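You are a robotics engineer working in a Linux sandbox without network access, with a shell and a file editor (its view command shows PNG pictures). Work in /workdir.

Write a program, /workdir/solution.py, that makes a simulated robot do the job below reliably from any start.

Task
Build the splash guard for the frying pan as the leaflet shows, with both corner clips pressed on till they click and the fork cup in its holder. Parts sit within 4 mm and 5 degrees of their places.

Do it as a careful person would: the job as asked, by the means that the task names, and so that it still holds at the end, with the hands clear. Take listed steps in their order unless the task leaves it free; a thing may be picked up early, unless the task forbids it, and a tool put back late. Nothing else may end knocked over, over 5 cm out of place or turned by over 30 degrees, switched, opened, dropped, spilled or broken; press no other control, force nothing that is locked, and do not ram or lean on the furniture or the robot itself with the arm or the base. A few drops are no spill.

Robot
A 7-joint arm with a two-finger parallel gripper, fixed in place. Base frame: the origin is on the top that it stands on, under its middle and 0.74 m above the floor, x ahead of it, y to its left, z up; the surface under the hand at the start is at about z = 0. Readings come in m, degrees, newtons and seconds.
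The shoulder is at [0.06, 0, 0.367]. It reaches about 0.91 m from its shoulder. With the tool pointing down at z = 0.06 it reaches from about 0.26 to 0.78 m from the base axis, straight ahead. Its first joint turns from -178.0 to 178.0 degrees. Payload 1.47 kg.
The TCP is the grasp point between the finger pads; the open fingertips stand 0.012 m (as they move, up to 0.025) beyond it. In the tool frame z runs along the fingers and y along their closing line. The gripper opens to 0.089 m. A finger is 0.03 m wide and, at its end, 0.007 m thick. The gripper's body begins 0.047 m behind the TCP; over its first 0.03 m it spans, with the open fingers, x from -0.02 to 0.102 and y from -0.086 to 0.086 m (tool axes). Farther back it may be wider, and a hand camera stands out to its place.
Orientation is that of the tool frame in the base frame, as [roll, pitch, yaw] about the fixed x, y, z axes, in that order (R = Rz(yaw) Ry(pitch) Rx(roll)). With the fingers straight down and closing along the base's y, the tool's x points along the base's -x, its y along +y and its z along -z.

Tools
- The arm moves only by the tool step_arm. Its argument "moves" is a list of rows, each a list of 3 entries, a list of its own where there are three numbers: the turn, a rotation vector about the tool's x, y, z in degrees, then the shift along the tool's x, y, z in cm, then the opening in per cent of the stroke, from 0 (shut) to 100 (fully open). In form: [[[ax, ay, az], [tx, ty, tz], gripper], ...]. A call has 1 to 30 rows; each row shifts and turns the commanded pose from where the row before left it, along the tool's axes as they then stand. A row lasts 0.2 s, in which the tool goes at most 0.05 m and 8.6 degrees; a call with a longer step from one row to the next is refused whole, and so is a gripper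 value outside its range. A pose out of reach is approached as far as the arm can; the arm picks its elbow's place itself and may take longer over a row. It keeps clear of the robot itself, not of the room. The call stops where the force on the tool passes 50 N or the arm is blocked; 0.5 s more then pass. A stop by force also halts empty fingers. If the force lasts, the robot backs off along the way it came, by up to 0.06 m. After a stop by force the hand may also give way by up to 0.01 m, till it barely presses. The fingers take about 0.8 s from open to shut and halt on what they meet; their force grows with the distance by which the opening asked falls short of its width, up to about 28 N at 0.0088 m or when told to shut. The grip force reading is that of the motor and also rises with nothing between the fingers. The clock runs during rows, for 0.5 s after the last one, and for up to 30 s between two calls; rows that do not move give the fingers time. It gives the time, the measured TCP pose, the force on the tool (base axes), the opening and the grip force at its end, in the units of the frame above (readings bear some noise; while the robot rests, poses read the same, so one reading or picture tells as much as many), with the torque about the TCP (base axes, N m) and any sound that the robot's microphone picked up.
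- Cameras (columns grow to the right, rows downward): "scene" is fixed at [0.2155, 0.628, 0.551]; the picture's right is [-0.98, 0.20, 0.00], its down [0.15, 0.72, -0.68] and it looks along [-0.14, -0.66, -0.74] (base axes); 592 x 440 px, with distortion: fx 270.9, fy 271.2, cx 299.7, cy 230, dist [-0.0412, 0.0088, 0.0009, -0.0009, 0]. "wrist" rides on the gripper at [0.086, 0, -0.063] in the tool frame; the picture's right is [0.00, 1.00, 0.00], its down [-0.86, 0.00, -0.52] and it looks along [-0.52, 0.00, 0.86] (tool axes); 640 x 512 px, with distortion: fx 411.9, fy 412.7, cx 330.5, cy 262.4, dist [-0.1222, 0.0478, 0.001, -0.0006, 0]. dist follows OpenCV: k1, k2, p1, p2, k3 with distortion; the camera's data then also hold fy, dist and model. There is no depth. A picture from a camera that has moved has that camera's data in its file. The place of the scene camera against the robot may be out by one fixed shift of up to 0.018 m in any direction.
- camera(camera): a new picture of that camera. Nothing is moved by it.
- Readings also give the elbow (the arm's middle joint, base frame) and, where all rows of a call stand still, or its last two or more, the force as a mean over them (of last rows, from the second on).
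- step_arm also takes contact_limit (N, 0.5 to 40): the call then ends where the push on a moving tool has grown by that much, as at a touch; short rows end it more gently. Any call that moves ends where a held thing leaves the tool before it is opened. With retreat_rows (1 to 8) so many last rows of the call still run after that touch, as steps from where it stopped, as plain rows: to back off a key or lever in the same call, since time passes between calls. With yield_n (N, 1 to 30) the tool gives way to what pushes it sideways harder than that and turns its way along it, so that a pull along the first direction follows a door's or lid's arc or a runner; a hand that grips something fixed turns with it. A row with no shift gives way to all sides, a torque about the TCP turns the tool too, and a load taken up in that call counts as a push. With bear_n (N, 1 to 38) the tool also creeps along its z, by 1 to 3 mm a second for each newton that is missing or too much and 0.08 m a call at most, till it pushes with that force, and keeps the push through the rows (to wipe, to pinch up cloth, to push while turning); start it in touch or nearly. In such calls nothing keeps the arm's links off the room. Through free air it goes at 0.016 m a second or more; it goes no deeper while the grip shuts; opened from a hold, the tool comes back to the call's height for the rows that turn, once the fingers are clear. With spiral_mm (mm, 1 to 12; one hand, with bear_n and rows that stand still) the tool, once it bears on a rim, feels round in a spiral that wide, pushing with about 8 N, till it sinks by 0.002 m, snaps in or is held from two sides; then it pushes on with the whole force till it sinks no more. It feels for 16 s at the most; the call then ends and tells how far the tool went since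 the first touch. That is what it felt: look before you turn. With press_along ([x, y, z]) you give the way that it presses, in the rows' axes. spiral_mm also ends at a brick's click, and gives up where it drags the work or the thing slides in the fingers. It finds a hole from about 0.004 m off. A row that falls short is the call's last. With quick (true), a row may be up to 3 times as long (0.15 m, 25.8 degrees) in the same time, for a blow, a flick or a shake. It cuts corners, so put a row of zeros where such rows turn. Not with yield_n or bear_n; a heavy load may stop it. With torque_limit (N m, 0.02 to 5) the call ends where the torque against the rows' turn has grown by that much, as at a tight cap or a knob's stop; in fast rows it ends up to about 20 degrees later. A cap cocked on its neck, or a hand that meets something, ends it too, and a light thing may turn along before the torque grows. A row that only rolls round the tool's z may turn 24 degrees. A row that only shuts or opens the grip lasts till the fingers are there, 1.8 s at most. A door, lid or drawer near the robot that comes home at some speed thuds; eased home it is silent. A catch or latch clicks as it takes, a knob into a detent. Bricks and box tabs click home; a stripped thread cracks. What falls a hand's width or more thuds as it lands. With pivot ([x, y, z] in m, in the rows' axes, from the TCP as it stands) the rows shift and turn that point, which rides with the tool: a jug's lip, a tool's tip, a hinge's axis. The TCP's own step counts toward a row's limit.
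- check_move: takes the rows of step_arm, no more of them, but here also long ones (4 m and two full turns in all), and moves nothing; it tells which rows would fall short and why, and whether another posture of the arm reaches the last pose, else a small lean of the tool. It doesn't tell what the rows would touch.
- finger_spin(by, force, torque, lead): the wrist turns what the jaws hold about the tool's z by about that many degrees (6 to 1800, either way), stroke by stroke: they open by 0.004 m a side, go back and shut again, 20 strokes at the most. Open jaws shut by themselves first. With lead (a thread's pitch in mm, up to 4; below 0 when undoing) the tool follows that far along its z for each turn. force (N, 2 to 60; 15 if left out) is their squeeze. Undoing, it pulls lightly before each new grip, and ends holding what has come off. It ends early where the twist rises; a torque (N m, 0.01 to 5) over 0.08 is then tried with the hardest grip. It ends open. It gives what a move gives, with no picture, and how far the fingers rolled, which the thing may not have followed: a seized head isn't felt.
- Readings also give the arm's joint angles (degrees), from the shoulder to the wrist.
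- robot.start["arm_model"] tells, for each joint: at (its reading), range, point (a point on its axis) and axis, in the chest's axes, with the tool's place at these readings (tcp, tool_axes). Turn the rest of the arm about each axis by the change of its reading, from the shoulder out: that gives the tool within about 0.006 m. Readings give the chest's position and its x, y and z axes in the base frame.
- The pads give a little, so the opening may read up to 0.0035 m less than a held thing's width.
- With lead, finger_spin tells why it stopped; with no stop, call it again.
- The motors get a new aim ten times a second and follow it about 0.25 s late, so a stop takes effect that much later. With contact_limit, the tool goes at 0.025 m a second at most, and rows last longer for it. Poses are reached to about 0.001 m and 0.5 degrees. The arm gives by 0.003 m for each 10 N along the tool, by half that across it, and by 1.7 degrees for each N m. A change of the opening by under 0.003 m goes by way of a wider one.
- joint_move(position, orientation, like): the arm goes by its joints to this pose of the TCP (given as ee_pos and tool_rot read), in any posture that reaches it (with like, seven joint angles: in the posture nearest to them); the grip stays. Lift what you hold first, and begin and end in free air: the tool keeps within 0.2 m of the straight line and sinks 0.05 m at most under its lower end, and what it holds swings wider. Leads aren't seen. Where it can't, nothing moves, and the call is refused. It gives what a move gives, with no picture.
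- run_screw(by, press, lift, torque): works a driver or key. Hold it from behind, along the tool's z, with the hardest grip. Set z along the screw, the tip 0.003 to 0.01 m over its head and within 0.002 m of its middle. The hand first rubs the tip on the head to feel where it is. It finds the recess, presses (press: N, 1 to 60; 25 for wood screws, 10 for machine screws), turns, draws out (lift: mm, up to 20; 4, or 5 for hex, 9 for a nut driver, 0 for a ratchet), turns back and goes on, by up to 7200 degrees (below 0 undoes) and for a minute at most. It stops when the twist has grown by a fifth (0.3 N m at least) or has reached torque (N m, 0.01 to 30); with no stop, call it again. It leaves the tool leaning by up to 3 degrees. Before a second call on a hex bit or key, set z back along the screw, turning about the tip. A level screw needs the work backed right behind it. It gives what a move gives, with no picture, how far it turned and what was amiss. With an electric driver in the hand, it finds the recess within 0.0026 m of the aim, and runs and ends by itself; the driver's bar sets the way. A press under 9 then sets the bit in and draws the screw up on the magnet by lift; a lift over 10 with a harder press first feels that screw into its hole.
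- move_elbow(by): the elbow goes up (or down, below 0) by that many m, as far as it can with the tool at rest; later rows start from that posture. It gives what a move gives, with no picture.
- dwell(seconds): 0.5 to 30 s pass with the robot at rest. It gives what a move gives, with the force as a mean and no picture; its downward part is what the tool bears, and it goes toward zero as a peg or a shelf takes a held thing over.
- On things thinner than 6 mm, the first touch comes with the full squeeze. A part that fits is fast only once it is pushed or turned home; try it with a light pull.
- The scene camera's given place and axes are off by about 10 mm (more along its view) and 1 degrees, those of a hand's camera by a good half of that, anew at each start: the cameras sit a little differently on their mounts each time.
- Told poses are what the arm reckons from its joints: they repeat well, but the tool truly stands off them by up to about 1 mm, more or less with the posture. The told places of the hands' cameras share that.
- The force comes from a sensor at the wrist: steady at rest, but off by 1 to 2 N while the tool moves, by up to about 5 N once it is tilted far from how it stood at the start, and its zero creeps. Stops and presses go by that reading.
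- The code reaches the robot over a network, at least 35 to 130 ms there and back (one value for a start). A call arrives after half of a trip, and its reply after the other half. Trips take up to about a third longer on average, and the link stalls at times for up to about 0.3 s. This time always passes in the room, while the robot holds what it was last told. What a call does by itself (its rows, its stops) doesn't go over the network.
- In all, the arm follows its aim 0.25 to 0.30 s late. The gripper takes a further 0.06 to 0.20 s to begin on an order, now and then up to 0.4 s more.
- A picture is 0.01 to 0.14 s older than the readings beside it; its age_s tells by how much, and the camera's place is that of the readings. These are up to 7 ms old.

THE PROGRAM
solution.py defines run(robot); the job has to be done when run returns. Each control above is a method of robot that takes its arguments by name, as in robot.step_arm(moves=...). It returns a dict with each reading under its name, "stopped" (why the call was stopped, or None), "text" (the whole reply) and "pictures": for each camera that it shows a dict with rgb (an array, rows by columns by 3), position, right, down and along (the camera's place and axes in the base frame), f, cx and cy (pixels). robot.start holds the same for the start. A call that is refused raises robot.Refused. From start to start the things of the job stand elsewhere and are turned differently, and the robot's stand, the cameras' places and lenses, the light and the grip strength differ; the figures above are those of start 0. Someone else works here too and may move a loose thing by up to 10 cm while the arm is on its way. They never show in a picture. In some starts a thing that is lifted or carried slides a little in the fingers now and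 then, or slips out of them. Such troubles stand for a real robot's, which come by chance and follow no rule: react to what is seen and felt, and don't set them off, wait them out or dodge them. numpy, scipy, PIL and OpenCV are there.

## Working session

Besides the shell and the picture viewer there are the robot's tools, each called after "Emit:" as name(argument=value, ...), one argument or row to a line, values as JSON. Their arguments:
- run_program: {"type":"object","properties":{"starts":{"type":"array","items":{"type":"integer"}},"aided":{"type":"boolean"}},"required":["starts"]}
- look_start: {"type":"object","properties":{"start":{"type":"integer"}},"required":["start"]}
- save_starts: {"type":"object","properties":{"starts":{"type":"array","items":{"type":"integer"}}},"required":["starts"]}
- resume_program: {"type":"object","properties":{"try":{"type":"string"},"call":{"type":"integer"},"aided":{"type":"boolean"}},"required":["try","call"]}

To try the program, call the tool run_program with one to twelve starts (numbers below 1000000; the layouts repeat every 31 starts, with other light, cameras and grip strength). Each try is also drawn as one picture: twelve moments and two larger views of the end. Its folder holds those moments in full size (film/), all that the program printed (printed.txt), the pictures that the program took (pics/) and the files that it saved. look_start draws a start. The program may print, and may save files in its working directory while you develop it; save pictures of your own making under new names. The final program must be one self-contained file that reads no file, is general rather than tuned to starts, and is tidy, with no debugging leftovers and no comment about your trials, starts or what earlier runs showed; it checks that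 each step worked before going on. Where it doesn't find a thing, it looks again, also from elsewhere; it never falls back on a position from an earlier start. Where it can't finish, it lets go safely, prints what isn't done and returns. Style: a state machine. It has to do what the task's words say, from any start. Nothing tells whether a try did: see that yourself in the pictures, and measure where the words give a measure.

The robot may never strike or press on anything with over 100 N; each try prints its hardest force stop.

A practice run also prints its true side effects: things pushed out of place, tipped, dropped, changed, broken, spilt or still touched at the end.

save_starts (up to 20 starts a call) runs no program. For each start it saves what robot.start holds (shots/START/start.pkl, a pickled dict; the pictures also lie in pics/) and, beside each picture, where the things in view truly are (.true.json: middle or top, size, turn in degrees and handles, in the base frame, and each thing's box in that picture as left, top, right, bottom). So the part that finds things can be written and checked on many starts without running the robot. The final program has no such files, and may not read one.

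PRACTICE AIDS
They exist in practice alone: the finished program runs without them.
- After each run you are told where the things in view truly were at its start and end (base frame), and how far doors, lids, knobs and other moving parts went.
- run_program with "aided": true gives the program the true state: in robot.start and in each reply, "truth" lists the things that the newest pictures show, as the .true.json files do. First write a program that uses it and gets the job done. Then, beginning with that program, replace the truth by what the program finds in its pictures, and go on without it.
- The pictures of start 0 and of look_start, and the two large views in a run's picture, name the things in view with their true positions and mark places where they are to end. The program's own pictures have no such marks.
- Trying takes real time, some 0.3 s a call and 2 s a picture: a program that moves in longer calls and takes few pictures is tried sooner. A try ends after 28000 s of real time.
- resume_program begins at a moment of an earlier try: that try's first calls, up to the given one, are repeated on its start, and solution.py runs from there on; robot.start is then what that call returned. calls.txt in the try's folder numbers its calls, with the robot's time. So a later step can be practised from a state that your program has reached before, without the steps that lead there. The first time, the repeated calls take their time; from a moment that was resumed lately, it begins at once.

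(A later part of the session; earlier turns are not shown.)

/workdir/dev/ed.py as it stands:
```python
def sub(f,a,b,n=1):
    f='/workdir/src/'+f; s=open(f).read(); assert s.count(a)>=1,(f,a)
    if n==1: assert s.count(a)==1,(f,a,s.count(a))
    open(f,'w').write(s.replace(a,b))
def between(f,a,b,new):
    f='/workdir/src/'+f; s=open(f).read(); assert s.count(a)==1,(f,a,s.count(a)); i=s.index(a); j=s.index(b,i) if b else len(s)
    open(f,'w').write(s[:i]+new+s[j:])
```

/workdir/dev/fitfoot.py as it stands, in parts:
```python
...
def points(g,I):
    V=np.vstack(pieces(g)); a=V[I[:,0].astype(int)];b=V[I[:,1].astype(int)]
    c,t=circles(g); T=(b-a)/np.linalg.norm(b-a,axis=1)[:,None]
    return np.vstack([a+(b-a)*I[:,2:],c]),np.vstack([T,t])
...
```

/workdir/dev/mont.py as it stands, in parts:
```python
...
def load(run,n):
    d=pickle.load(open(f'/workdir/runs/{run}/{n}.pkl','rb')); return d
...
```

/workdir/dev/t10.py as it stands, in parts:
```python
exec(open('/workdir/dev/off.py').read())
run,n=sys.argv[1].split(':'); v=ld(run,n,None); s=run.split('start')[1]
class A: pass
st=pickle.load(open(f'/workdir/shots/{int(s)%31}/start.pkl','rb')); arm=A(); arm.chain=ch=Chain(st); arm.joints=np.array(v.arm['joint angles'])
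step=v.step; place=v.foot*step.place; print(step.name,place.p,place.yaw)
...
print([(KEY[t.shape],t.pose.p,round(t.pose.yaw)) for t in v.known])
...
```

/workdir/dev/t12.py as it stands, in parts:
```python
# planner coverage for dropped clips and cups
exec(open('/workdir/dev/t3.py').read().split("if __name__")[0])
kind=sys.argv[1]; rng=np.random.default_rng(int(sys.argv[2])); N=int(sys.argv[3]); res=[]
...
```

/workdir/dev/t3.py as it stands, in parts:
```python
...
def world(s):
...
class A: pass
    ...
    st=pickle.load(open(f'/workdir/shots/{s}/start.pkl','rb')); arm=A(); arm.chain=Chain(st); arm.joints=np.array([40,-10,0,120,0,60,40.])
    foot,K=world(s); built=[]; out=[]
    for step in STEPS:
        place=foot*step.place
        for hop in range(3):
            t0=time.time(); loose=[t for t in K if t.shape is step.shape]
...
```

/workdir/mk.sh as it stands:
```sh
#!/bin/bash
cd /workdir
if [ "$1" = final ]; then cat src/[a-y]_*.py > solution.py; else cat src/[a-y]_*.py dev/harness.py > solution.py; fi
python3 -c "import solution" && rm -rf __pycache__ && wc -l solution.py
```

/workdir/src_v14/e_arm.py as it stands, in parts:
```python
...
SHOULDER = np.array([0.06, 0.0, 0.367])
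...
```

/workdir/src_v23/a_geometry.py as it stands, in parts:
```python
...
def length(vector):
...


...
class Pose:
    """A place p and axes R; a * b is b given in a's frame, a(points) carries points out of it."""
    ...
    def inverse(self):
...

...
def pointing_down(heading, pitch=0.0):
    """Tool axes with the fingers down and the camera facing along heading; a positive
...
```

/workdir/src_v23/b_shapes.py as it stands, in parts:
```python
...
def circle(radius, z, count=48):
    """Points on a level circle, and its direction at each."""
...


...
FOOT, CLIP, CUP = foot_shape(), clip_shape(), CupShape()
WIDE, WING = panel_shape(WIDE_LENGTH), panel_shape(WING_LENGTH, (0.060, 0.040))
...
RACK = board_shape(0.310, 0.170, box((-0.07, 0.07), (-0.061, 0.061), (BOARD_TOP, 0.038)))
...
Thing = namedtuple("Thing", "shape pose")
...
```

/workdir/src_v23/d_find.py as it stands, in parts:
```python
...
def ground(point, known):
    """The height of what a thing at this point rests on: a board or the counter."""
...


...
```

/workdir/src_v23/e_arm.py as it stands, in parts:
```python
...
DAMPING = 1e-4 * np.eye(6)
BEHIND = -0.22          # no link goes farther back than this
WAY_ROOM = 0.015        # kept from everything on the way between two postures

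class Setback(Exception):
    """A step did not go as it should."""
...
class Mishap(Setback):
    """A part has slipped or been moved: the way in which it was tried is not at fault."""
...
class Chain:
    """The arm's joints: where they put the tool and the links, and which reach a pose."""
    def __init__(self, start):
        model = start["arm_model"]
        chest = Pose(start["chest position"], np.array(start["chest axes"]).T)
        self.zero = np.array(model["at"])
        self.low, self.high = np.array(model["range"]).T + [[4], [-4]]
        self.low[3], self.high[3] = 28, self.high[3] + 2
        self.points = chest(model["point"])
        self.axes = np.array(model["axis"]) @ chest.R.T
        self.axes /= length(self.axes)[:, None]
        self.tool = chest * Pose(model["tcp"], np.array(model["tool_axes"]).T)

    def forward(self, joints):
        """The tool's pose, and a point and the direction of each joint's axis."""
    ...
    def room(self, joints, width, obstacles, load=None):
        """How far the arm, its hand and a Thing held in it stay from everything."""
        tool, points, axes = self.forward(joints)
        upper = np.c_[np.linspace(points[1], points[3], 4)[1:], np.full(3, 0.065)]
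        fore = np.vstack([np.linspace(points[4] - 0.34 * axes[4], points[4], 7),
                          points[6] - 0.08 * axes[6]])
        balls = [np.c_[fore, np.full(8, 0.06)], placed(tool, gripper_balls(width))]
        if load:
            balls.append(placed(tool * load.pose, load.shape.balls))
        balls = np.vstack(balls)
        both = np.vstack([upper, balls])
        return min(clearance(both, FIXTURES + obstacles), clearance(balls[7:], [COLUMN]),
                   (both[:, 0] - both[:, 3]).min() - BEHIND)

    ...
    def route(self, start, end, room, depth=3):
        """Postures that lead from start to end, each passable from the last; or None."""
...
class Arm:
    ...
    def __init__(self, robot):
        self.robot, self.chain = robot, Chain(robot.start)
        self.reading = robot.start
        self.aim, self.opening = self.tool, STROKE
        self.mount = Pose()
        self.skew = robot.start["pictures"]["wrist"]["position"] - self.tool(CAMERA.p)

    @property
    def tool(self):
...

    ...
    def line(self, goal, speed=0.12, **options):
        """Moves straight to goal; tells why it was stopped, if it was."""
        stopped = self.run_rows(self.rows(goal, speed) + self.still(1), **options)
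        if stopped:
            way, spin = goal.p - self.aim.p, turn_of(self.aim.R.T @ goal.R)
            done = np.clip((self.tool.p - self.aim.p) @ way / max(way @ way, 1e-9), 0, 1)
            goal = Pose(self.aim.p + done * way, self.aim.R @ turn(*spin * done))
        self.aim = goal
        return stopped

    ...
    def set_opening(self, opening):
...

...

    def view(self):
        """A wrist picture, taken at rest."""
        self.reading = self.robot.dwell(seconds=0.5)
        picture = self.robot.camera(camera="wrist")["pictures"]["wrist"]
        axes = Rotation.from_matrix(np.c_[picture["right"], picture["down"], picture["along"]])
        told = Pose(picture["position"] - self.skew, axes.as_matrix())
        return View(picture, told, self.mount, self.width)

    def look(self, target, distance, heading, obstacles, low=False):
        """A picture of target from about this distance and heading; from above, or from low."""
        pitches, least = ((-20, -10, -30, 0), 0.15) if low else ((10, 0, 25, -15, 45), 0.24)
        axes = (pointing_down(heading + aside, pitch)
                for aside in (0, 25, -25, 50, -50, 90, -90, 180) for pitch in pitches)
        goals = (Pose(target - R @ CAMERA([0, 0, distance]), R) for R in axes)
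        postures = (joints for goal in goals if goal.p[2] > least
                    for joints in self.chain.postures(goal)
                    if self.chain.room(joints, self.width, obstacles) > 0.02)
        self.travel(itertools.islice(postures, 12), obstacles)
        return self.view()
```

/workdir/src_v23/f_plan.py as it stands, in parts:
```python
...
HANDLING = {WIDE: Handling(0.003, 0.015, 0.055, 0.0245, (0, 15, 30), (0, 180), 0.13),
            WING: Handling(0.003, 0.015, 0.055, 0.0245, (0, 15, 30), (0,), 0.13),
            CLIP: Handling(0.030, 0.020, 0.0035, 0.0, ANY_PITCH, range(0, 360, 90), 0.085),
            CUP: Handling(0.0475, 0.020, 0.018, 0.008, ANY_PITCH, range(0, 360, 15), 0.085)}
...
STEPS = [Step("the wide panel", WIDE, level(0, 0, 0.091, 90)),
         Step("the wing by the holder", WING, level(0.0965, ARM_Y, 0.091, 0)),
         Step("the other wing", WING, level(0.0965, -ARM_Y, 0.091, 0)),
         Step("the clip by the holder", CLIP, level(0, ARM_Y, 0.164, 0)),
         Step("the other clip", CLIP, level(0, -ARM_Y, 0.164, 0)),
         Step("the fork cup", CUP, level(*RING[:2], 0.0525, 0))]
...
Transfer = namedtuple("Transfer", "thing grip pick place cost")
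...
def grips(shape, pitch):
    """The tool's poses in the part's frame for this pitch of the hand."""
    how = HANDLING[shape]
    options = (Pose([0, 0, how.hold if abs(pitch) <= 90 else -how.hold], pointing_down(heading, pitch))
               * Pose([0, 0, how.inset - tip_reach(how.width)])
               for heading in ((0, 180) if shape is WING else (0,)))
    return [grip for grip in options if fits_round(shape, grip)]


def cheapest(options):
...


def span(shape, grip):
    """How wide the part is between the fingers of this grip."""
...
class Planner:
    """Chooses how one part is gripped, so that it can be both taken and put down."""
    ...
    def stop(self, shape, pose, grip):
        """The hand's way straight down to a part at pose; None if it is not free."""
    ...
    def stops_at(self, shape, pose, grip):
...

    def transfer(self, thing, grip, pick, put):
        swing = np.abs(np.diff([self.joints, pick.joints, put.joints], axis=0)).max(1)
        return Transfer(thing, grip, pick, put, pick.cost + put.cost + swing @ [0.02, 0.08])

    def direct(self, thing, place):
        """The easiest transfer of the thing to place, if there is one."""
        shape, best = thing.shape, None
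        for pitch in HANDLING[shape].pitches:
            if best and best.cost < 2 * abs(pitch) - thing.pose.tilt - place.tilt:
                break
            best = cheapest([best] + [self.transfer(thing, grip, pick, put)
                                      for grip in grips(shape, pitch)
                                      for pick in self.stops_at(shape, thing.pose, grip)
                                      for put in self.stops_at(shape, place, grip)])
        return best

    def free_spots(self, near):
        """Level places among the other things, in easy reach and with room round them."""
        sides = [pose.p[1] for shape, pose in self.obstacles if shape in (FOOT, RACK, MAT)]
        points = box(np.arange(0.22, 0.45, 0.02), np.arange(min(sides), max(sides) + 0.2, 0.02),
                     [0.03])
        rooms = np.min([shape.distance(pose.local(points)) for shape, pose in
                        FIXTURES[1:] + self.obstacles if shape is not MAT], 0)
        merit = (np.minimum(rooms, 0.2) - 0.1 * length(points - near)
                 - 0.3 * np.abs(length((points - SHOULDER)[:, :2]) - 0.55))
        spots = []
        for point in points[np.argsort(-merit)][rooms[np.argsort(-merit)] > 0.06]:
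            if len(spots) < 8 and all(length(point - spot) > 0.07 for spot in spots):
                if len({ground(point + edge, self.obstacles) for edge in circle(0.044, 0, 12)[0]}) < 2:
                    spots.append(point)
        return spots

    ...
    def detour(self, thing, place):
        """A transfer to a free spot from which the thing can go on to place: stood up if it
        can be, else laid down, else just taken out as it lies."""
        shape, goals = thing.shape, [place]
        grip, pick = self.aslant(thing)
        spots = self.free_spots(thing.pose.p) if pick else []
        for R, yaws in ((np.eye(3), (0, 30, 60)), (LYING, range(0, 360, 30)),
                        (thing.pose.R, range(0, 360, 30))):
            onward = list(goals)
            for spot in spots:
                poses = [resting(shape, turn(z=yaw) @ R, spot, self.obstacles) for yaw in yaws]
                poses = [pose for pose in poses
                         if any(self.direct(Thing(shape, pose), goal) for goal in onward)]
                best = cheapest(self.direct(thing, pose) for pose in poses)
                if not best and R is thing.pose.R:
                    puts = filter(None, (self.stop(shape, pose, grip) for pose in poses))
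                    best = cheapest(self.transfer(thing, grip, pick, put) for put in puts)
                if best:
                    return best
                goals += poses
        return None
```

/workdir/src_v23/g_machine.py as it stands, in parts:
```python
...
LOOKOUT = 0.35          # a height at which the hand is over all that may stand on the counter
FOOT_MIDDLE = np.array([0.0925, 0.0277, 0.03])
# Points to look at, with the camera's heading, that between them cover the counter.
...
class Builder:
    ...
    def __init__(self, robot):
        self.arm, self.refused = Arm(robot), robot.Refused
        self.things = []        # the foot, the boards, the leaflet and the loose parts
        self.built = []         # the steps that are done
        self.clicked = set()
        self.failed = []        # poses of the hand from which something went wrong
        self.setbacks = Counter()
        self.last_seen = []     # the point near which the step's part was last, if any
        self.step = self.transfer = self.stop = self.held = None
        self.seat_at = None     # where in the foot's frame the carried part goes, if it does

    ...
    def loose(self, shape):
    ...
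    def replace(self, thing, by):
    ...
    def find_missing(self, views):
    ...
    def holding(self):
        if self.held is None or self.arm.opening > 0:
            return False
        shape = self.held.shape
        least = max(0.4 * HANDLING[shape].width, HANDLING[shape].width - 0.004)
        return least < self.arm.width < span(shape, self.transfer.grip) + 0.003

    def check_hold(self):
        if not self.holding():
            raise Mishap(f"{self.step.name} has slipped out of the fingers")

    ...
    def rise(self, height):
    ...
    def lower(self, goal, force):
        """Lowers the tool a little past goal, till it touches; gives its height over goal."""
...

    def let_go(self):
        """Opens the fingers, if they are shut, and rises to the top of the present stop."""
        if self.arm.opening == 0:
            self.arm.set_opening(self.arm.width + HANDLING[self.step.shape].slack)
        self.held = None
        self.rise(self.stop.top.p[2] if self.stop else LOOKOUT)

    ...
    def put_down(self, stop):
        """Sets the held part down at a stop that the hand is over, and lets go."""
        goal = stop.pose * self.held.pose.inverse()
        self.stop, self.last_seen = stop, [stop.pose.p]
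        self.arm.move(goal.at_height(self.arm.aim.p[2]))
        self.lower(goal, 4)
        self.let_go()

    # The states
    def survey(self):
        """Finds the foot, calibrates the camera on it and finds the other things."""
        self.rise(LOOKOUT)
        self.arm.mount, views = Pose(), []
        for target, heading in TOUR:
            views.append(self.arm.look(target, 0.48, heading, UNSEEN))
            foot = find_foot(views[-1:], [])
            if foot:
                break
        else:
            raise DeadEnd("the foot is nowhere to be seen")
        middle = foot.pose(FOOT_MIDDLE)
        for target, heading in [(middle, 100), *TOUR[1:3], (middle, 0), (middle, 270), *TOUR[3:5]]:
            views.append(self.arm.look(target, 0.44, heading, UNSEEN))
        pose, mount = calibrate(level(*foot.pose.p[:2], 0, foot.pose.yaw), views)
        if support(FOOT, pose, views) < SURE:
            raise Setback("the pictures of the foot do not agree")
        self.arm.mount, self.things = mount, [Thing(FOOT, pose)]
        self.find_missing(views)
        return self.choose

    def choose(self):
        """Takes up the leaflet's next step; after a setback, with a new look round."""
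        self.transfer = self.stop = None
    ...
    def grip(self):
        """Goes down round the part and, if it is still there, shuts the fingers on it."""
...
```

```bash
cd /workdir && sed -n 108,136p runs/023_start225/log.txt | cut -c1-170; echo; grep -n -A14 "DROP" runs/023_start229/log.txt | tail -18 | cut -c1-170; python3 dev/t10.py 023_start225:v68
```

```text
 379.1 examine  v46 the fork cup
 379.1 plan     v46 the fork cup
   from [0.303 0.57  0.05 ] tilt 0 to [0.405 0.417 0.052] lean 0 0 cost 24 
 379.1 approach v46 the fork cup
   over v46 [-1.4  0.5  0.3] 0.88 true-est[-0.7 -3.0 0.8] tilt 0/0
 391.8 grip     v47 the fork cup
   width 0.0481 held [-0.168  0.    -0.69 ]
   DROP test at 0.11
 404.0 recover  v48 the fork cup
 407.2 search   v48 the fork cup
   at_place the fork cup none
   find fork cup ('fork cup', array([0.359, 0.606, 0.032]), 90, 0.99, 'true-est[-2.3 -1.2 -0.0] tilt 90/90')
 425.0 examine  v52 the fork cup
 434.9 plan     v54 the fork cup
   from [0.359 0.606 0.032] tilt 90 to [0.36  0.673 0.024] lean 0 15 cost 36 PARK
 434.9 approach v54 the fork cup
   over v54 [-1.5 -1.   0.2] 1.04 true-est[-0.8 -0.2 -0.2] tilt 90/90
 474.5 grip     v55 the fork cup
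   width 0.0467 held [-0.303 -0.    -0.114]
 481.9 carry    v56 the fork cup
 487.9 park     v56 the fork cup
   lower gap 2.1 xy [-0.064 -0.284] F [0.0, 0.0, 0.3]  stopped in row 10: the force on the tool chan
 504.1 search   v57 the fork cup
   at_place the fork cup none
   find fork cup ('fork cup', array([0.404, 0.749, 0.024]), 90, 0.96, 'true-est[-2.5 -1.5 -0.0] tilt 90/90')
 523.8 examine  v61 the fork cup
 536.0 plan     v63 the fork cup
   !! DeadEnd there is no grip that brings the fork cup to its place [0.466, 0.6275, 0.1665] 0.0888
 536.0 recover  v63 the fork cup

91- 347.6 recover  v38 the other clip
92- 350.7 search   v38 the other clip
--
128:   DROP test at 0.11
129- 503.3 recover  v55 the fork cup
130- 506.6 search   v55 the fork cup
131-   at_place the fork cup none
132-   find fork cup None
133-   find fork cup None
134-   find fork cup None
135-   find fork cup None
136-   find fork cup None
137-   find fork cup None
138-   find fork cup None
139-   find fork cup None
140-   find fork cup None
141-   find fork cup None
142-   find fork cup None
the fork cup [0.41 0.42 0.05] -5.058593399896589
[('LEAFLET', array([0.1 , 0.52, 0.  ]), -17), ('RACK', array([ 0.37, -0.03, -0.  ]), -1), ('MAT', array([ 0.38,  0.56, -0.  ]), 177), ('FOOT', array([ 0.25,  0.25, -0.  ]), -5), ('CUP', array([0.4 , 0.75, 0.02]), 155), ('WIDE', array([0.25, 0.25, 0.09]), 85), ('WING', array([0.36, 0.38, 0.09]), -5), ('WING', array([0.34, 0.11, 0.09]), -5), ('CLIP', array([0.27, 0.39, 0.16]), -5), ('CLIP', array([0.24, 0.12, 0.16]), -5)]
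[0.4  0.75 0.02] 0 pick [] put [31, 24, 19]
[0.4  0.75 0.02] -15 pick [] put [31, 27, 27, 30, 32]
[0.4  0.75 0.02] 15 pick [] put []
[0.4  0.75 0.02] -30 pick [] put [50, 38, 30, 31, 31, 39, 51]
[0.4  0.75 0.02] 30 pick [] put [56, 51]
[0.4  0.75 0.02] -45 pick [] put [47, 52, 62]
[0.4  0.75 0.02] 45 pick [] put [49, 52, 62]
[0.4  0.75 0.02] -60 pick [] put [89, 89, 89]
[0.4  0.75 0.02] 60 pick [] put [65, 75, 89]
direct None
None [array([0.36, 0.67, 0.03]), array([0.44, 0.67, 0.03]), array([0.4 , 0.73, 0.03]), array([0.32, 0.73, 0.03]), array([0.34, 0.57, 0.03]), array([0.22, 0.51, 0.03]), array([0.42, 0.57, 0.03]), array([0.28, 0.67, 0.03])]
```

```bash
cd /workdir && for f in runs/0{1,2}*/log.txt; do awk -v f=$f '/fork cup/{c=1} /clip|wing|panel/{if($0 !~ /GONE|at_place/)c=0} c&&/PARK/{print f, $0; p=1} p&&/lower gap/{print "      " substr($0,1,60)} p&&/find fork cup \(/{print "      " substr($0,1,90); p=0}' $f; done | cut -c6-150
```

```text
012_start27/log.txt    from [ 0.4   -0.198  0.032] tilt 90 to [0.34  0.46  0.032] lean 15 0 cost 63 PARK
    find fork cup ('fork cup', array([0.22 , 0.5  , 0.024]), 90, 0.82, 'true-est[0.3 -0.0 -
015_start26/log.txt    from [0.529 0.364 0.024] tilt 90 to [0.34  0.527 0.032] lean 15 15 cost 68 PARK
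015_start26/log.txt    from [0.529 0.364 0.024] tilt 90 to [0.34  0.527 0.032] lean 21 15 cost 73 PARK
015_start26/log.txt    from [0.529 0.364 0.024] tilt 90 to [0.34  0.527 0.032] lean 30 30 cost 102 PARK
    find fork cup ('fork cup', array([0.529, 0.363, 0.024]), 90, 0.73, 'true-est[0.6 2.6 -0
015_start26/log.txt    from [0.529 0.363 0.024] tilt 90 to [0.34  0.527 0.032] lean 30 30 cost 100 PARK
    find fork cup ('fork cup', array([0.53 , 0.364, 0.024]), 90, 0.72, 'true-est[0.5 2.3 -0
015_start26/log.txt    from [0.53  0.364 0.024] tilt 90 to [0.34  0.527 0.032] lean 30 30 cost 100 PARK
    find fork cup ('fork cup', array([0.529, 0.364, 0.024]), 90, 0.73, 'true-est[0.6 2.5 -0
015_start26/log.txt    from [0.529 0.364 0.024] tilt 90 to [0.34  0.527 0.032] lean 30 30 cost 100 PARK
    find fork cup ('fork cup', array([0.529, 0.364, 0.024]), 90, 0.74, 'true-est[0.5 2.3 -0
015_start26/log.txt    from [0.529 0.364 0.024] tilt 90 to [0.34  0.527 0.032] lean 30 30 cost 100 PARK
018_start40/log.txt    from [0.158 0.416 0.024] tilt 90 to [0.26  0.677 0.024] lean 0 0 cost 26 PARK
    lower gap 0.4 xy [-0.405  0.603] F [-0.3, 0.1, 0.2]  stop
    find fork cup ('fork cup', array([0.256, 0.675, 0.024]), 90, 0.75, 'true-est[0.1 1.2 -0
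018_start45/log.txt    from [0.13  0.498 0.024] tilt 90 to [0.32  0.635 0.024] lean 0 0 cost 5 PARK
    lower gap -0.3 xy [ 0.376 -0.144] F [0.1, 0.3, 0.1]  stop
    find fork cup ('fork cup', array([0.321, 0.62 , 0.024]), 90, 0.85, 'true-est[-0.3 0.6 -
018_start47/log.txt    from [0.351 0.49  0.032] tilt 90 to [0.26  0.566 0.024] lean 0 0 cost 6 PARK
    lower gap -0.9 xy [-0.054 -0.785] F [-1.2, 0.3, 0.4]  sto
    find fork cup ('fork cup', array([0.262, 0.566, 0.024]), 90, 0.87, 'true-est[-2.0 0.1 -
018_start57/log.txt    from [0.502 0.372 0.024] tilt 90 to [0.36  0.528 0.032] lean 15 15 cost 37 PARK
    find fork cup ('fork cup', array([0.502, 0.373, 0.024]), 90, 0.49, 'true-est[-2.2 -3.7 
018_start57/log.txt    from [0.502 0.373 0.024] tilt 90 to [0.36  0.528 0.032] lean 21 15 cost 55 PARK
    find fork cup ('fork cup', array([0.502, 0.373, 0.024]), 90, 0.47, 'true-est[-2.2 -3.8 
018_start57/log.txt    from [0.502 0.373 0.024] tilt 90 to [0.36  0.528 0.032] lean 21 15 cost 56 PARK
    find fork cup ('fork cup', array([0.502, 0.372, 0.024]), 90, 0.47, 'true-est[-2.3 -3.5 
018_start57/log.txt    from [0.502 0.372 0.024] tilt 90 to [0.36  0.528 0.032] lean 30 30 cost 73 PARK
    lower gap 1.1 xy [-0.046 -0.365] F [0.2, 0.5, 0.2]  stopp
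    find fork cup ('fork cup', array([0.359, 0.53 , 0.032]), 90, 0.65, 'true-est[-0.6 -0.6 
020_start212/log.txt    from [0.551 0.519 0.024] tilt 90 to [0.34  0.527 0.032] lean 15 0 cost 32 PARK
    lower gap -0.1 xy [ 0.256 -0.668] F [0.1, 0.6, 0.2]  stop
    find fork cup ('fork cup', array([0.352, 0.507, 0.032]), 90, 1.02, 'true-est[1.0 0.9 -0
020_start214/log.txt    from [0.222 0.557 0.024] tilt 90 to [0.28  0.671 0.024] lean 0 0 cost 21 PARK
    lower gap 1.1 xy [ 0.005 -0.466] F [0.2, 1.3, 0.8]  stopp
    find fork cup ('fork cup', array([0.279, 0.685, 0.024]), 90, 0.74, 'true-est[-0.2 -2.6 
020_start216/log.txt    from [0.477 0.468 0.024] tilt 90 to [0.28  0.683 0.024] lean 0 0 cost 25 PARK
    lower gap 0.4 xy [0.313 0.393] F [0.0, 0.2, 0.5]  stopped
    find fork cup ('fork cup', array([0.279, 0.686, 0.024]), 90, 0.76, 'true-est[0.3 0.0 -0
020_start216/log.txt    from [0.279 0.686 0.024] tilt 90 to [0.28  0.683 0.024] lean 15 0 cost 36 PARK
    lower gap 1.2 xy [ 0.29  -0.659] F [0.2, 0.8, 0.2]  stopp
    find fork cup ('fork cup', array([0.283, 0.682, 0.024]), 90, 0.92, 'true-est[0.3 0.9 -0
020_start216/log.txt    from [0.283 0.682 0.024] tilt 90 to [0.28  0.683 0.024] lean 15 15 cost 50 PARK
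    lower gap 0.6 xy [0.115 0.358] F [-0.7, 0.1, 0.1]  stoppe
    find fork cup ('fork cup', array([0.29 , 0.7  , 0.024]), 90, 0.82, 'true-est[0.4 0.7 -0
020_start217/log.txt    from [0.471 0.402 0.024] tilt 90 to [0.34  0.618 0.024] lean 15 0 cost 44 PARK
    lower gap 1.3 xy [-0.159 -0.122] F [0.3, -0.6, 0.8]  stop
    find fork cup ('fork cup', array([0.34 , 0.621, 0.024]), 90, 0.92, 'true-est[0.1 0.3 -0
023_start225/log.txt    from [0.359 0.606 0.032] tilt 90 to [0.36  0.673 0.024] lean 0 15 cost 36 PARK
    lower gap 2.1 xy [-0.064 -0.284] F [0.0, 0.0, 0.3]  stopp
    find fork cup ('fork cup', array([0.404, 0.749, 0.024]), 90, 0.96, 'true-est[-2.5 -1.5 
023_start226/log.txt    from [0.387 0.433 0.052] tilt 180 to [0.26  0.676 0.024] lean 45 45 cost 114 PARK
023_start226/log.txt    from [0.387 0.431 0.052] tilt 180 to [0.26  0.676 0.024] lean 45 45 cost 114 PARK
    lower gap -0.1 xy [0.76  0.118] F [0.6, 0.8, 1.0]  stoppe
    find fork cup ('fork cup', array([0.261, 0.681, 0.024]), 90, 0.95, 'true-est[-0.4 0.9 -
023_start226/log.txt    from [0.261 0.681 0.024] tilt 90 to [0.26  0.676 0.024] lean 15 0 cost 32 PARK
    lower gap 1.2 xy [-0.426  0.227] F [0.3, 0.4, 0.4]  stopp
    find fork cup ('fork cup', array([0.251, 0.66 , 0.024]), 90, 0.91, 'true-est[-0.1 -0.0 
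023_start228/log.txt    from [0.522 0.705 0.024] tilt 90 to [0.32  0.605 0.024] lean 33 30 cost 98 PARK
    lower gap 0.1 xy [0.292 0.854] F [1.2, 0.3, 0.7]  stopped
    find fork cup ('fork cup', array([0.324, 0.606, 0.024]), 90, 0.88, 'true-est[-2.8 1.8 -
023_start230/log.txt    from [0.259 0.09  0.053] tilt 180 to [0.32  0.62  0.024] lean 60 30 cost 120 PARK
    lower gap 1.2 xy [ 0.083 -1.325] F [0.2, 0.7, 0.1]  stopp
    find fork cup ('fork cup', array([0.315, 0.609, 0.024]), 90, 0.87, 'true-est[1.2 0.7 -0
```

```bash
cd /workdir && cat > dev/tmp.py <<'E'
exec(open('/workdir/dev/ed.py').read())
sub('e_arm.py','''BEHIND = -0.22          # no link goes farther back than this
''','''WALLS = -0.22, -0.30    # how far back and how far to the right the links may go at least
''')
sub('e_arm.py','''        self.tool = chest * Pose(model["tcp"], np.array(model["tool_axes"]).T)
''','''        self.tool = chest * Pose(model["tcp"], np.array(model["tool_axes"]).T)
        self.walls = np.array(WALLS)
''')
sub('e_arm.py','''(both[:, 0] - both[:, 3]).min() - BEHIND)''','''(both[:, :2] - both[:, 3:] - self.walls).min())''')
sub('e_arm.py','''        self.mount = Pose()
        self.skew''','''        self.mount = Pose()
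        self.bumps = []         # where the tool was when it ran into something unknown
        self.skew''')
sub('e_arm.py','''        if stopped:
            raise (Mishap if "left the tool" in stopped else Setback)(stopped)
        return True''','''        if stopped and "left the tool" in stopped:
            raise Mishap(stopped)
        if stopped:
            self.bumps += [self.tool.p, goal.p]
            raise Setback(stopped)
        return True''')
sub('e_arm.py','''        postures = (joints for goal in goals if goal.p[2] > least
''','''        postures = (joints for goal in goals if goal.p[2] > least
                    and all(length(goal.p - bump) > 0.08 for bump in self.bumps)
''')
sub('e_arm.py','# where the tool was when it ran into something unknown','# places of the tool at which, or on the way to which, it hit something')
sub('g_machine.py','''        self.find_missing(views)
        return self.choose
''','''        self.find_missing(views)
        for rack in self.loose(RACK):
            self.arm.chain.walls[1] = min(WALLS[1], rack.pose.p[1] - BEYOND_RACK)
        return self.choose
''')
sub('g_machine.py','''FOOT_MIDDLE =''','''BEYOND_RACK = 0.31      # the counter goes on for at least this far to the right of the rack
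FOOT_MIDDLE =''')
between('g_machine.py','''        shape = self.held.shape
        least = max(''','''    def check_hold''','''        shape, grip = self.held.shape, self.transfer.grip
        flats = np.ptp(shape.corners[:, np.abs(grip.R[:, 1]).argmax()])
        return max(0.4 * flats, flats - 0.0045) < self.arm.width < span(shape, grip) + 0.003

''')
sub('g_machine.py','''        self.lower(goal, 4)
        self.let_go()
''','''        self.lower(goal, 4)
        self.let_go(steady=True)
''')
between('g_machine.py','''    def let_go(self):''','''        self.held = None
        self.rise(self.stop''','''    def let_go(self, steady=False):
        """Opens the fingers, if they are shut, and rises to the top of the present stop.
        To steady a part that may roll, they first stay close beside it for a while."""
        if self.arm.opening == 0:
            width = self.arm.width
            if steady:
                self.arm.set_opening(width + 0.006)
                self.arm.rest(3)
            self.arm.set_opening(width + HANDLING[self.step.shape].slack)
''')
sub('e_arm.py','''    def view(self):
        """A wrist picture, taken at rest."""
        self.reading = self.robot.dwell(seconds=0.5)
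''','''    def rest(self, seconds):
        self.reading = self.robot.dwell(seconds=seconds)

    def view(self):
        """A wrist picture, taken at rest."""
        self.rest(0.5)
''')
sub('f_plan.py','''        merit = (np.minimum(rooms, 0.2) - 0.1 * length(points - near)
                 - 0.3 * np.abs(length((points - SHOULDER)[:, :2]) - 0.55))
        spots = []
        for point in points[np.argsort(-merit)][rooms[np.argsort(-merit)] > 0.06]:
            if len(spots) < 8 and all(length(point - spot) > 0.07 for spot in spots):
                if len({ground(point + edge, self.obstacles) for edge in circle(0.044, 0, 12)[0]}) < 2:
                    spots.append(point)
        return spots''','''        order = np.argsort(0.5 * np.abs(length((points - SHOULDER)[:, :2]) - 0.55)
                           + 0.1 * length(points - near) - np.minimum(rooms, 0.17))
        spots, rim = [], circle(0.044, 0, 12)[0]
        for point in points[order][rooms[order] > 0.06]:
            if (len(spots) < 8 and all(length(point - spot) > 0.07 for spot in spots)
                    and len({ground(edge, self.obstacles) for edge in point + rim}) == 1):
                spots.append(point)
        return spots''')
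E
python3 dev/tmp.py && grep -n "BEHIND" -r src dev/*.py; sed -i 's/arm.chain=Chain(st); arm.joints=np.array(\[40,-10,0,120,0,60,40.\])\n    foot,K=world(s); built/XX/' dev/t3.py
python3 - <<'E'
s=open('/workdir/dev/t3.py').read()
s=s.replace("    foot,K=world(s); built=[]; out=[]\n","    foot,K=world(s); built=[]; out=[]\n    for t in K:\n        if t.shape is RACK: arm.chain.walls[1]=min(WALLS[1],t.pose.p[1]-BEYOND_RACK)\n")
open('/workdir/dev/t3.py','w').write(s)
E
(python3 dev/t3.py $(seq 0 15) > /tmp/a.txt 2>&1 &  python3 dev/t3.py $(seq 16 30) > /tmp/b.txt 2>&1; wait); cat /tmp/a.txt /tmp/b.txt
```

```text
dev/tmp.py:2:sub('e_arm.py','''BEHIND = -0.22          # no link goes farther back than this
dev/tmp.py:9:sub('e_arm.py','''(both[:, 0] - both[:, 3]).min() - BEHIND)''','''(both[:, :2] - both[:, 3:] - self.walls).min())''')
0 c13(0,0)r11 0s | c12(0,0)r11 0s | c3(0,0)r11 0s | c22(0,0)r11 0s | c26(0,0)r11 0s | c25(0,0)r11 0s
1 c13(0,0)r11 0s | c12(0,0)r11 0s | c4(0,0)r11 0s | c26(0,0)r11 0s | c65(15,15)r11 0s | c22(0,0)r11 0s
2 c23(0,0)r11 0s | c13(0,0)r11 0s | c22(0,0)r11 0s | c27(0,0)r21 0s | c66(15,15)r12 0s | c27(0,0)r21 0s
3 c47(15,15)r11 0s | c26(0,0)r11 0s | c46(0,0)r11 0s | c23(0,0)r11 0s | c74(15,15)r11 1s | c25(0,0)r21 0s
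4 c14(0,0)r11 0s | c11(0,0)r11 0s | c3(0,0)r11 0s | c35(0,0)r11 0s | c99(30,30)r12 0s | c25(0,0)r11 0s
5 c13(0,0)r11 0s | c11(0,0)r11 0s | c4(0,0)r11 0s | c23(0,0)r11 0s | c27(0,0)r11 0s | c26(0,0)r11 0s
6 c32(0,0)r11 0s | c19(0,0)r11 0s | c13(0,0)r11 0s | c23(0,0)r11 0s | c138(45,45)r12 0s | c76(15,15)r1X 2s
7 c14(0,0)r11 0s | c12(0,0)r11 0s | c5(0,0)r11 0s | c22(0,0)r11 0s | c28(0,0)r11 0s | c74(30,30)r11 1s
8 c13(0,0)r11 0s | c12(0,0)r11 0s | c4(0,0)r11 0s | c22(0,0)r11 0s | c27(0,0)r11 0s | c23(0,0)r11 0s
9 c13(0,0)r11 0s | c12(0,0)r11 0s | c4(0,0)r11 0s | c21(0,0)r11 0s | c27(0,0)r11 0s | c22(0,0)r11 0s
10 c13(0,0)r11 0s | c11(0,0)r11 0s | c4(0,0)r11 0s | c24(0,0)r11 0s | c32(0,0)r11 0s | c55(15,15)r21 1s
11 c13(0,0)r11 0s | c16(0,0)r11 0s | c14(0,0)r11 0s | c22(0,0)r11 0s | c24(0,0)r11 0s | c52(15,15)r11 1s
12 c14(0,0)r11 0s | c12(0,0)r11 0s | c4(0,0)r11 0s | c22(0,0)r11 0s | c61(15,15)r11 1s | c75(30,30)r21 1s
13 c14(0,0)r11 0s | c18(0,0)r11 0s | c12(0,0)r11 0s | c22(0,0)r11 0s | c61(15,15)r11 0s | c56(15,15)r12 2s
14 c13(0,0)r11 0s | c17(0,0)r11 0s | c11(0,0)r11 0s | c23(0,0)r11 0s | c25(0,0)r11 0s | c156(30,60)r12 0s
15 c27(0,0)r11 0s | c11(0,0)r11 0s | c11(0,0)r11 0s | c26(0,0)r11 0s | c63(15,15)r12 0s | c22(0,0)r11 0s
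16 c13(0,0)r11 0s | c12(0,0)r11 0s | c4(0,0)r11 0s | c23(0,0)r11 0s | c28(0,0)r12 0s | c22(0,0)r11 0s
17 c12(0,0)r11 0s | c17(0,0)r11 0s | c13(0,0)r11 0s | c23(0,0)r11 0s | c98(30,30)r11 0s | c35(0,0)r11 1s
18 c13(0,0)r11 0s | c12(0,0)r11 0s | c3(0,0)r11 0s | c27(0,0)r21 0s | c29(0,0)r12 0s | c25(0,0)r21 0s
19 c24(0,0)r11 0s | c14(0,0)r11 0s | c20(0,0)r11 0s | c22(0,0)r11 0s | c66(15,15)r11 1s | c22(0,0)r11 0s
20 c13(0,0)r11 0s | c11(0,0)r11 0s | c3(0,0)r11 0s | c22(0,0)r11 0s | c64(15,15)r12 1s | c23(0,0)r11 0s
21 c13(0,0)r11 0s | c17(0,0)r11 0s | c35(0,0)r11 0s | c21(0,0)r11 0s | PARK[0.26 0.62] c105(30,30)r11 13s | c23(0,0)r11 0s | c52(15,15)r11 2s
22 c22(0,0)r11 0s | c14(0,0)r11 0s | c8(0,0)r11 0s | c25(0,0)r11 0s | c56(0,0)r12 0s | c23(0,0)r31 0s
23 c13(0,0)r11 0s | c11(0,0)r11 0s | c3(0,0)r11 0s | c22(0,0)r11 0s | c44(0,0)r12 0s | c53(15,15)r21 1s
24 c13(0,0)r11 0s | c13(0,0)r11 0s | c4(0,0)r11 0s | c22(0,0)r11 0s | c41(0,0)r12 0s | c52(15,15)r21 2s
25 c22(0,0)r11 0s | c30(0,0)r11 0s | c26(0,0)r11 0s | c25(0,0)r11 0s | c56(15,15)r11 0s | c26(0,0)r11 0s
26 c12(0,0)r11 0s | c16(0,0)r11 0s | c13(0,0)r11 0s | c26(0,0)r11 0s | c62(15,15)r11 0s | c33(0,0)r11 1s
27 c13(0,0)r11 0s | c13(0,0)r11 0s | c4(0,0)r11 0s | c26(0,0)r21 0s | c54(0,0)r11 0s | c137(30,60)r21 0s
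28 c13(0,0)r11 0s | c11(0,0)r11 0s | c3(0,0)r11 0s | c24(0,0)r11 0s | c66(15,15)r12 1s | c23(0,0)r11 0s
29 c14(0,0)r11 0s | c12(0,0)r11 0s | c4(0,0)r11 0s | c28(0,0)r21 0s | c100(30,30)r11 0s | c25(0,0)r11 0s
30 c14(0,0)r11 0s | c11(0,0)r11 0s | c3(0,0)r11 0s | c23(0,0)r11 0s | c26(0,0)r11 0s | c29(0,0)r21 0s
```

```bash
cd /workdir && cat > dev/tmp.py <<'E'
exec(open('/workdir/dev/t3.py').read().split("if __name__")[0])
s=6
st=pickle.load(open(f'/workdir/shots/{s}/start.pkl','rb')); arm=A(); arm.chain=ch=Chain(st); arm.joints=np.array([40,-10,0,120,0,60,40.])
foot,K=world(s); built=[Thing(t.shape,foot*t.place) for t in STEPS[:5]]
K=[t for t in K if t.shape not in (WIDE,WING,CLIP)]
cup=next(t for t in K if t.shape is CUP); K=[k for k in K if k is not cup]+built
for j0 in ([40,-10,0,120,0,60,40.],[20,20,0,100,0,60,-140.]):
  arm.joints=np.array(j0)
  for wall in (-.35,-2):
    ch.walls[1]=wall
    t=Planner(arm,K,[]).direct(cup,foot*STEPS[5].place); load=Thing(CUP,t.grip.inverse())
    room=lambda q:ch.room(q,.0475,K,load)
    print(wall,t.cost,t.pick.joints,t.place.joints,room(t.pick.joints),room(t.place.joints),ch.route(t.pick.joints,t.place.joints,room))
    for q in np.linspace(t.pick.joints,t.place.joints,9): print('   ',ch.forward(q)[0].p,round(room(q),3))
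E
python3 dev/tmp.py; ls -d runs/*start6 runs/*start37 runs/*start223 2>/dev/null; grep -A3 "plan.*cup" runs/020_start223/log.txt
```

```text
-0.35 75.16124592492051 [ 79.31  34.01   1.78  78.97  10.23  55.76 135.75] [109.22 -65.49 -41.31 155.96 139.16 -69.67  14.38] 0.0747927539178622 0.034369814967916225 [array([ 73.74,   7.48, -13.87, 137.53, 166.29,  44.5 , -16.5 ]), array([109.22, -65.49, -41.31, 155.96, 139.16, -69.67,  14.38])]
    [0.14 0.67 0.29] 0.075
    [0.14 0.69 0.41] 0.081
    [0.18 0.68 0.52] 0.081
    [0.25 0.61 0.6 ] 0.103
    [0.33 0.51 0.63] 0.127
    [0.38 0.4  0.58] 0.146
    [0.39 0.29 0.48] 0.137
    [0.32 0.2  0.37] 0.092
    [0.22 0.11 0.29] 0.034
-2 51.94025376836368 [83.5  48.3   0.   51.41  0.01 80.28 53.49] [ 95.41 -83.55 -40.98 161.7  -41.08  97.4  -26.58] 0.07962438708101834 0.04850537475320109 [array([ 85.26, -13.67, -22.18, 137.06, -23.8 ,  55.19,  20.63]), array([ 95.41, -83.55, -40.98, 161.7 , -41.08,  97.4 , -26.58])]
    [0.14 0.68 0.29] 0.08
    [0.18 0.62 0.38] 0.08
    [0.23 0.53 0.45] 0.082
    [0.26 0.43 0.49] 0.101
    [0.29 0.33 0.5 ] 0.129
    [0.3  0.24 0.48] 0.151
    [0.29 0.17 0.42] 0.13
    [0.26 0.13 0.36] 0.067
    [0.22 0.12 0.29] 0.049
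-0.35 76.30451784148782 [  87.89   34.34   -1.85   78.34  -10.6    56.44 -133.51] [109.22 -65.49 -41.31 155.96 139.16 -69.67  14.38] 0.07066761900440881 0.034369814967916225 None
    [0.13 0.67 0.29] 0.071
    [0.11 0.69 0.4 ] 0.07
    [0.14 0.68 0.52] 0.073
    [0.21 0.63 0.61] 0.097
    [0.3  0.53 0.65] 0.128
    [0.37 0.41 0.6 ] 0.147
    [0.39 0.3  0.5 ] 0.14
    [0.33 0.2  0.38] 0.094
    [0.22 0.11 0.29] 0.034
-2 51.84420136343873 [ 83.5   48.37  -0.    51.3    0.01  80.33 -81.51] [ 95.41 -83.55 -40.98 161.7  -41.08  97.4  -26.58] 0.07133250652627127 0.04850537475320109 [array([ 85.25, -13.65, -22.18, 137.03, -23.8 ,  55.19, -46.86]), array([ 95.41, -83.55, -40.98, 161.7 , -41.08,  97.4 , -26.58])]
    [0.14 0.68 0.29] 0.071
    [0.18 0.62 0.38] 0.08
    [0.23 0.53 0.45] 0.082
    [0.26 0.43 0.49] 0.101
    [0.29 0.33 0.5 ] 0.129
    [0.3  0.24 0.48] 0.151
    [0.29 0.17 0.42] 0.115
    [0.26 0.13 0.36] 0.062
    [0.22 0.12 0.29] 0.049
runs/008_start6
runs/009_start6
runs/010_start6
runs/013_start6
runs/015_start6
runs/020_start223
 639.2 plan     v79 the fork cup
   from [0.138 0.677 0.042] tilt 0 to [0.22  0.117 0.052] lean 0 0 cost 51 
 639.2 approach v79 the fork cup
   over v79 [0.1 0.6 0.1] 0.85 true-est[-1.2 -1.3 1.0] tilt 0/0
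--
 688.4 plan     v85 the fork cup
   from [0.138 0.677 0.042] tilt 0 to [0.22  0.117 0.052] lean 0 0 cost 51 
 688.4 approach v85 the fork cup
   over v85 [ 1.   0.6 -0.1] 0.97 true-est[-1.9 -0.7 1.2] tilt 0/0
```

```bash
cd /workdir && cat > dev/tmp.py <<'E'
exec(open('/workdir/dev/ed.py').read())
sub('e_arm.py','WALLS = -0.22, -0.30 ','WALLS = -0.22, -0.32 ')
sub('g_machine.py','BEYOND_RACK = 0.31      # the counter goes on for at least this far to the right of the rack','BEYOND_RACK = 0.34      # the room that there is at least to the right of the rack')
between('f_plan.py','''    def transfer(self, thing''','''    def free_spots''','''    def transfer(self, thing, grip, pick, put):
        swing = np.abs(np.diff([self.joints, pick.joints, put.joints], axis=0)).max(1)
        return Transfer(thing, grip, pick, put, pick.cost + put.cost + swing @ [0.02, 0.08])

    def easiest(self, transfers, best=None):
        """Of the transfers that cost less than best, the cheapest with a free way; or best."""
        better = [transfer for transfer in transfers if not best or transfer.cost < best.cost]
        for transfer in sorted(better, key=lambda option: option.cost)[:4]:
            (shape, _), grip, pick, put, _ = transfer
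            room = partial(self.chain.room, width=span(shape, grip), obstacles=self.obstacles,
                           load=Thing(shape, grip.inverse()))
            if self.chain.route(pick.joints, put.joints, room):
                return transfer
        return best

    def direct(self, thing, place):
        """The easiest transfer of the thing to place, if there is one."""
        shape, best = thing.shape, None
        for pitch in HANDLING[shape].pitches:
            if best and best.cost < 2 * abs(pitch) - thing.pose.tilt - place.tilt:
                break
            best = self.easiest((self.transfer(thing, grip, pick, put)
                                 for grip in grips(shape, pitch)
                                 for pick in self.stops_at(shape, thing.pose, grip)
                                 for put in self.stops_at(shape, place, grip)), best)
        return best

''')
sub('f_plan.py','best = cheapest(self.transfer(thing, grip, pick, put) for put in puts)','best = self.easiest(self.transfer(thing, grip, pick, put) for put in puts)')
sub('f_plan.py','''    options = (Pose([0, 0, how.hold if abs(pitch) <= 90 else -how.hold], pointing_down(heading, pitch))
''','''    hold = how.hold if abs(pitch) <= 90 else -how.hold
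    options = (Pose([0, 0, hold], pointing_down(heading, pitch))
''')
E
python3 dev/tmp.py; (python3 dev/t3.py $(seq 0 15) > /tmp/a.txt 2>&1 &  python3 dev/t3.py $(seq 16 30) > /tmp/b.txt 2>&1; wait); cat /tmp/a.txt /tmp/b.txt | grep "X\|PARK\|NONE\|^6\|^14\|^27\|Error"; (time python3 dev/t12.py cup 1 40 > /tmp/a.txt 2>&1 &  time python3 dev/t12.py clip 1 40 > /tmp/b.txt 2>&1; wait); cat /tmp/a.txt /tmp/b.txt
```

```text
6 c32(0,0)r11 0s | c19(0,0)r11 0s | c13(0,0)r11 0s | c23(0,0)r11 0s | c138(45,45)r12 0s | c51(0,0)r12 1s
14 c13(0,0)r11 0s | c17(0,0)r11 0s | c11(0,0)r11 0s | c23(0,0)r11 0s | c25(0,0)r11 0s | c156(30,60)r12 0s
21 c13(0,0)r11 0s | c17(0,0)r11 0s | c35(0,0)r11 0s | c21(0,0)r11 0s | PARK[0.26 0.62] c105(30,30)r11 15s | c23(0,0)r11 0s | c52(15,15)r11 2s
27 c13(0,0)r11 0s | c13(0,0)r11 0s | c4(0,0)r11 0s | c26(0,0)r21 0s | c54(0,0)r11 0s | c137(30,60)r21 0s
25 [0.25 0.38 0.02] tilt 90 axis 9 r 0.43 FOOT 0.009 foot [ 0.09 -0.12] ['NONE'] 0s
12 [0.2  0.78 0.02] tilt 90 axis -92 r 0.79 LEAFLET 0.177 foot [-0.02  0.54] ['NONE'] 1s
cup none 2 of 40
clip none 0 of 40
real	2m16.399s
user	2m14.949s
sys	0m0.096s

real	2m41.172s
user	2m40.718s
sys	0m0.091s
```

```bash
cd /workdir && ./mk.sh && awk 'length>100{print FILENAME": "FNR": "length}' src/*.py
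```

```text
1744 solution.py
src/e_arm.py: 173: 103
```

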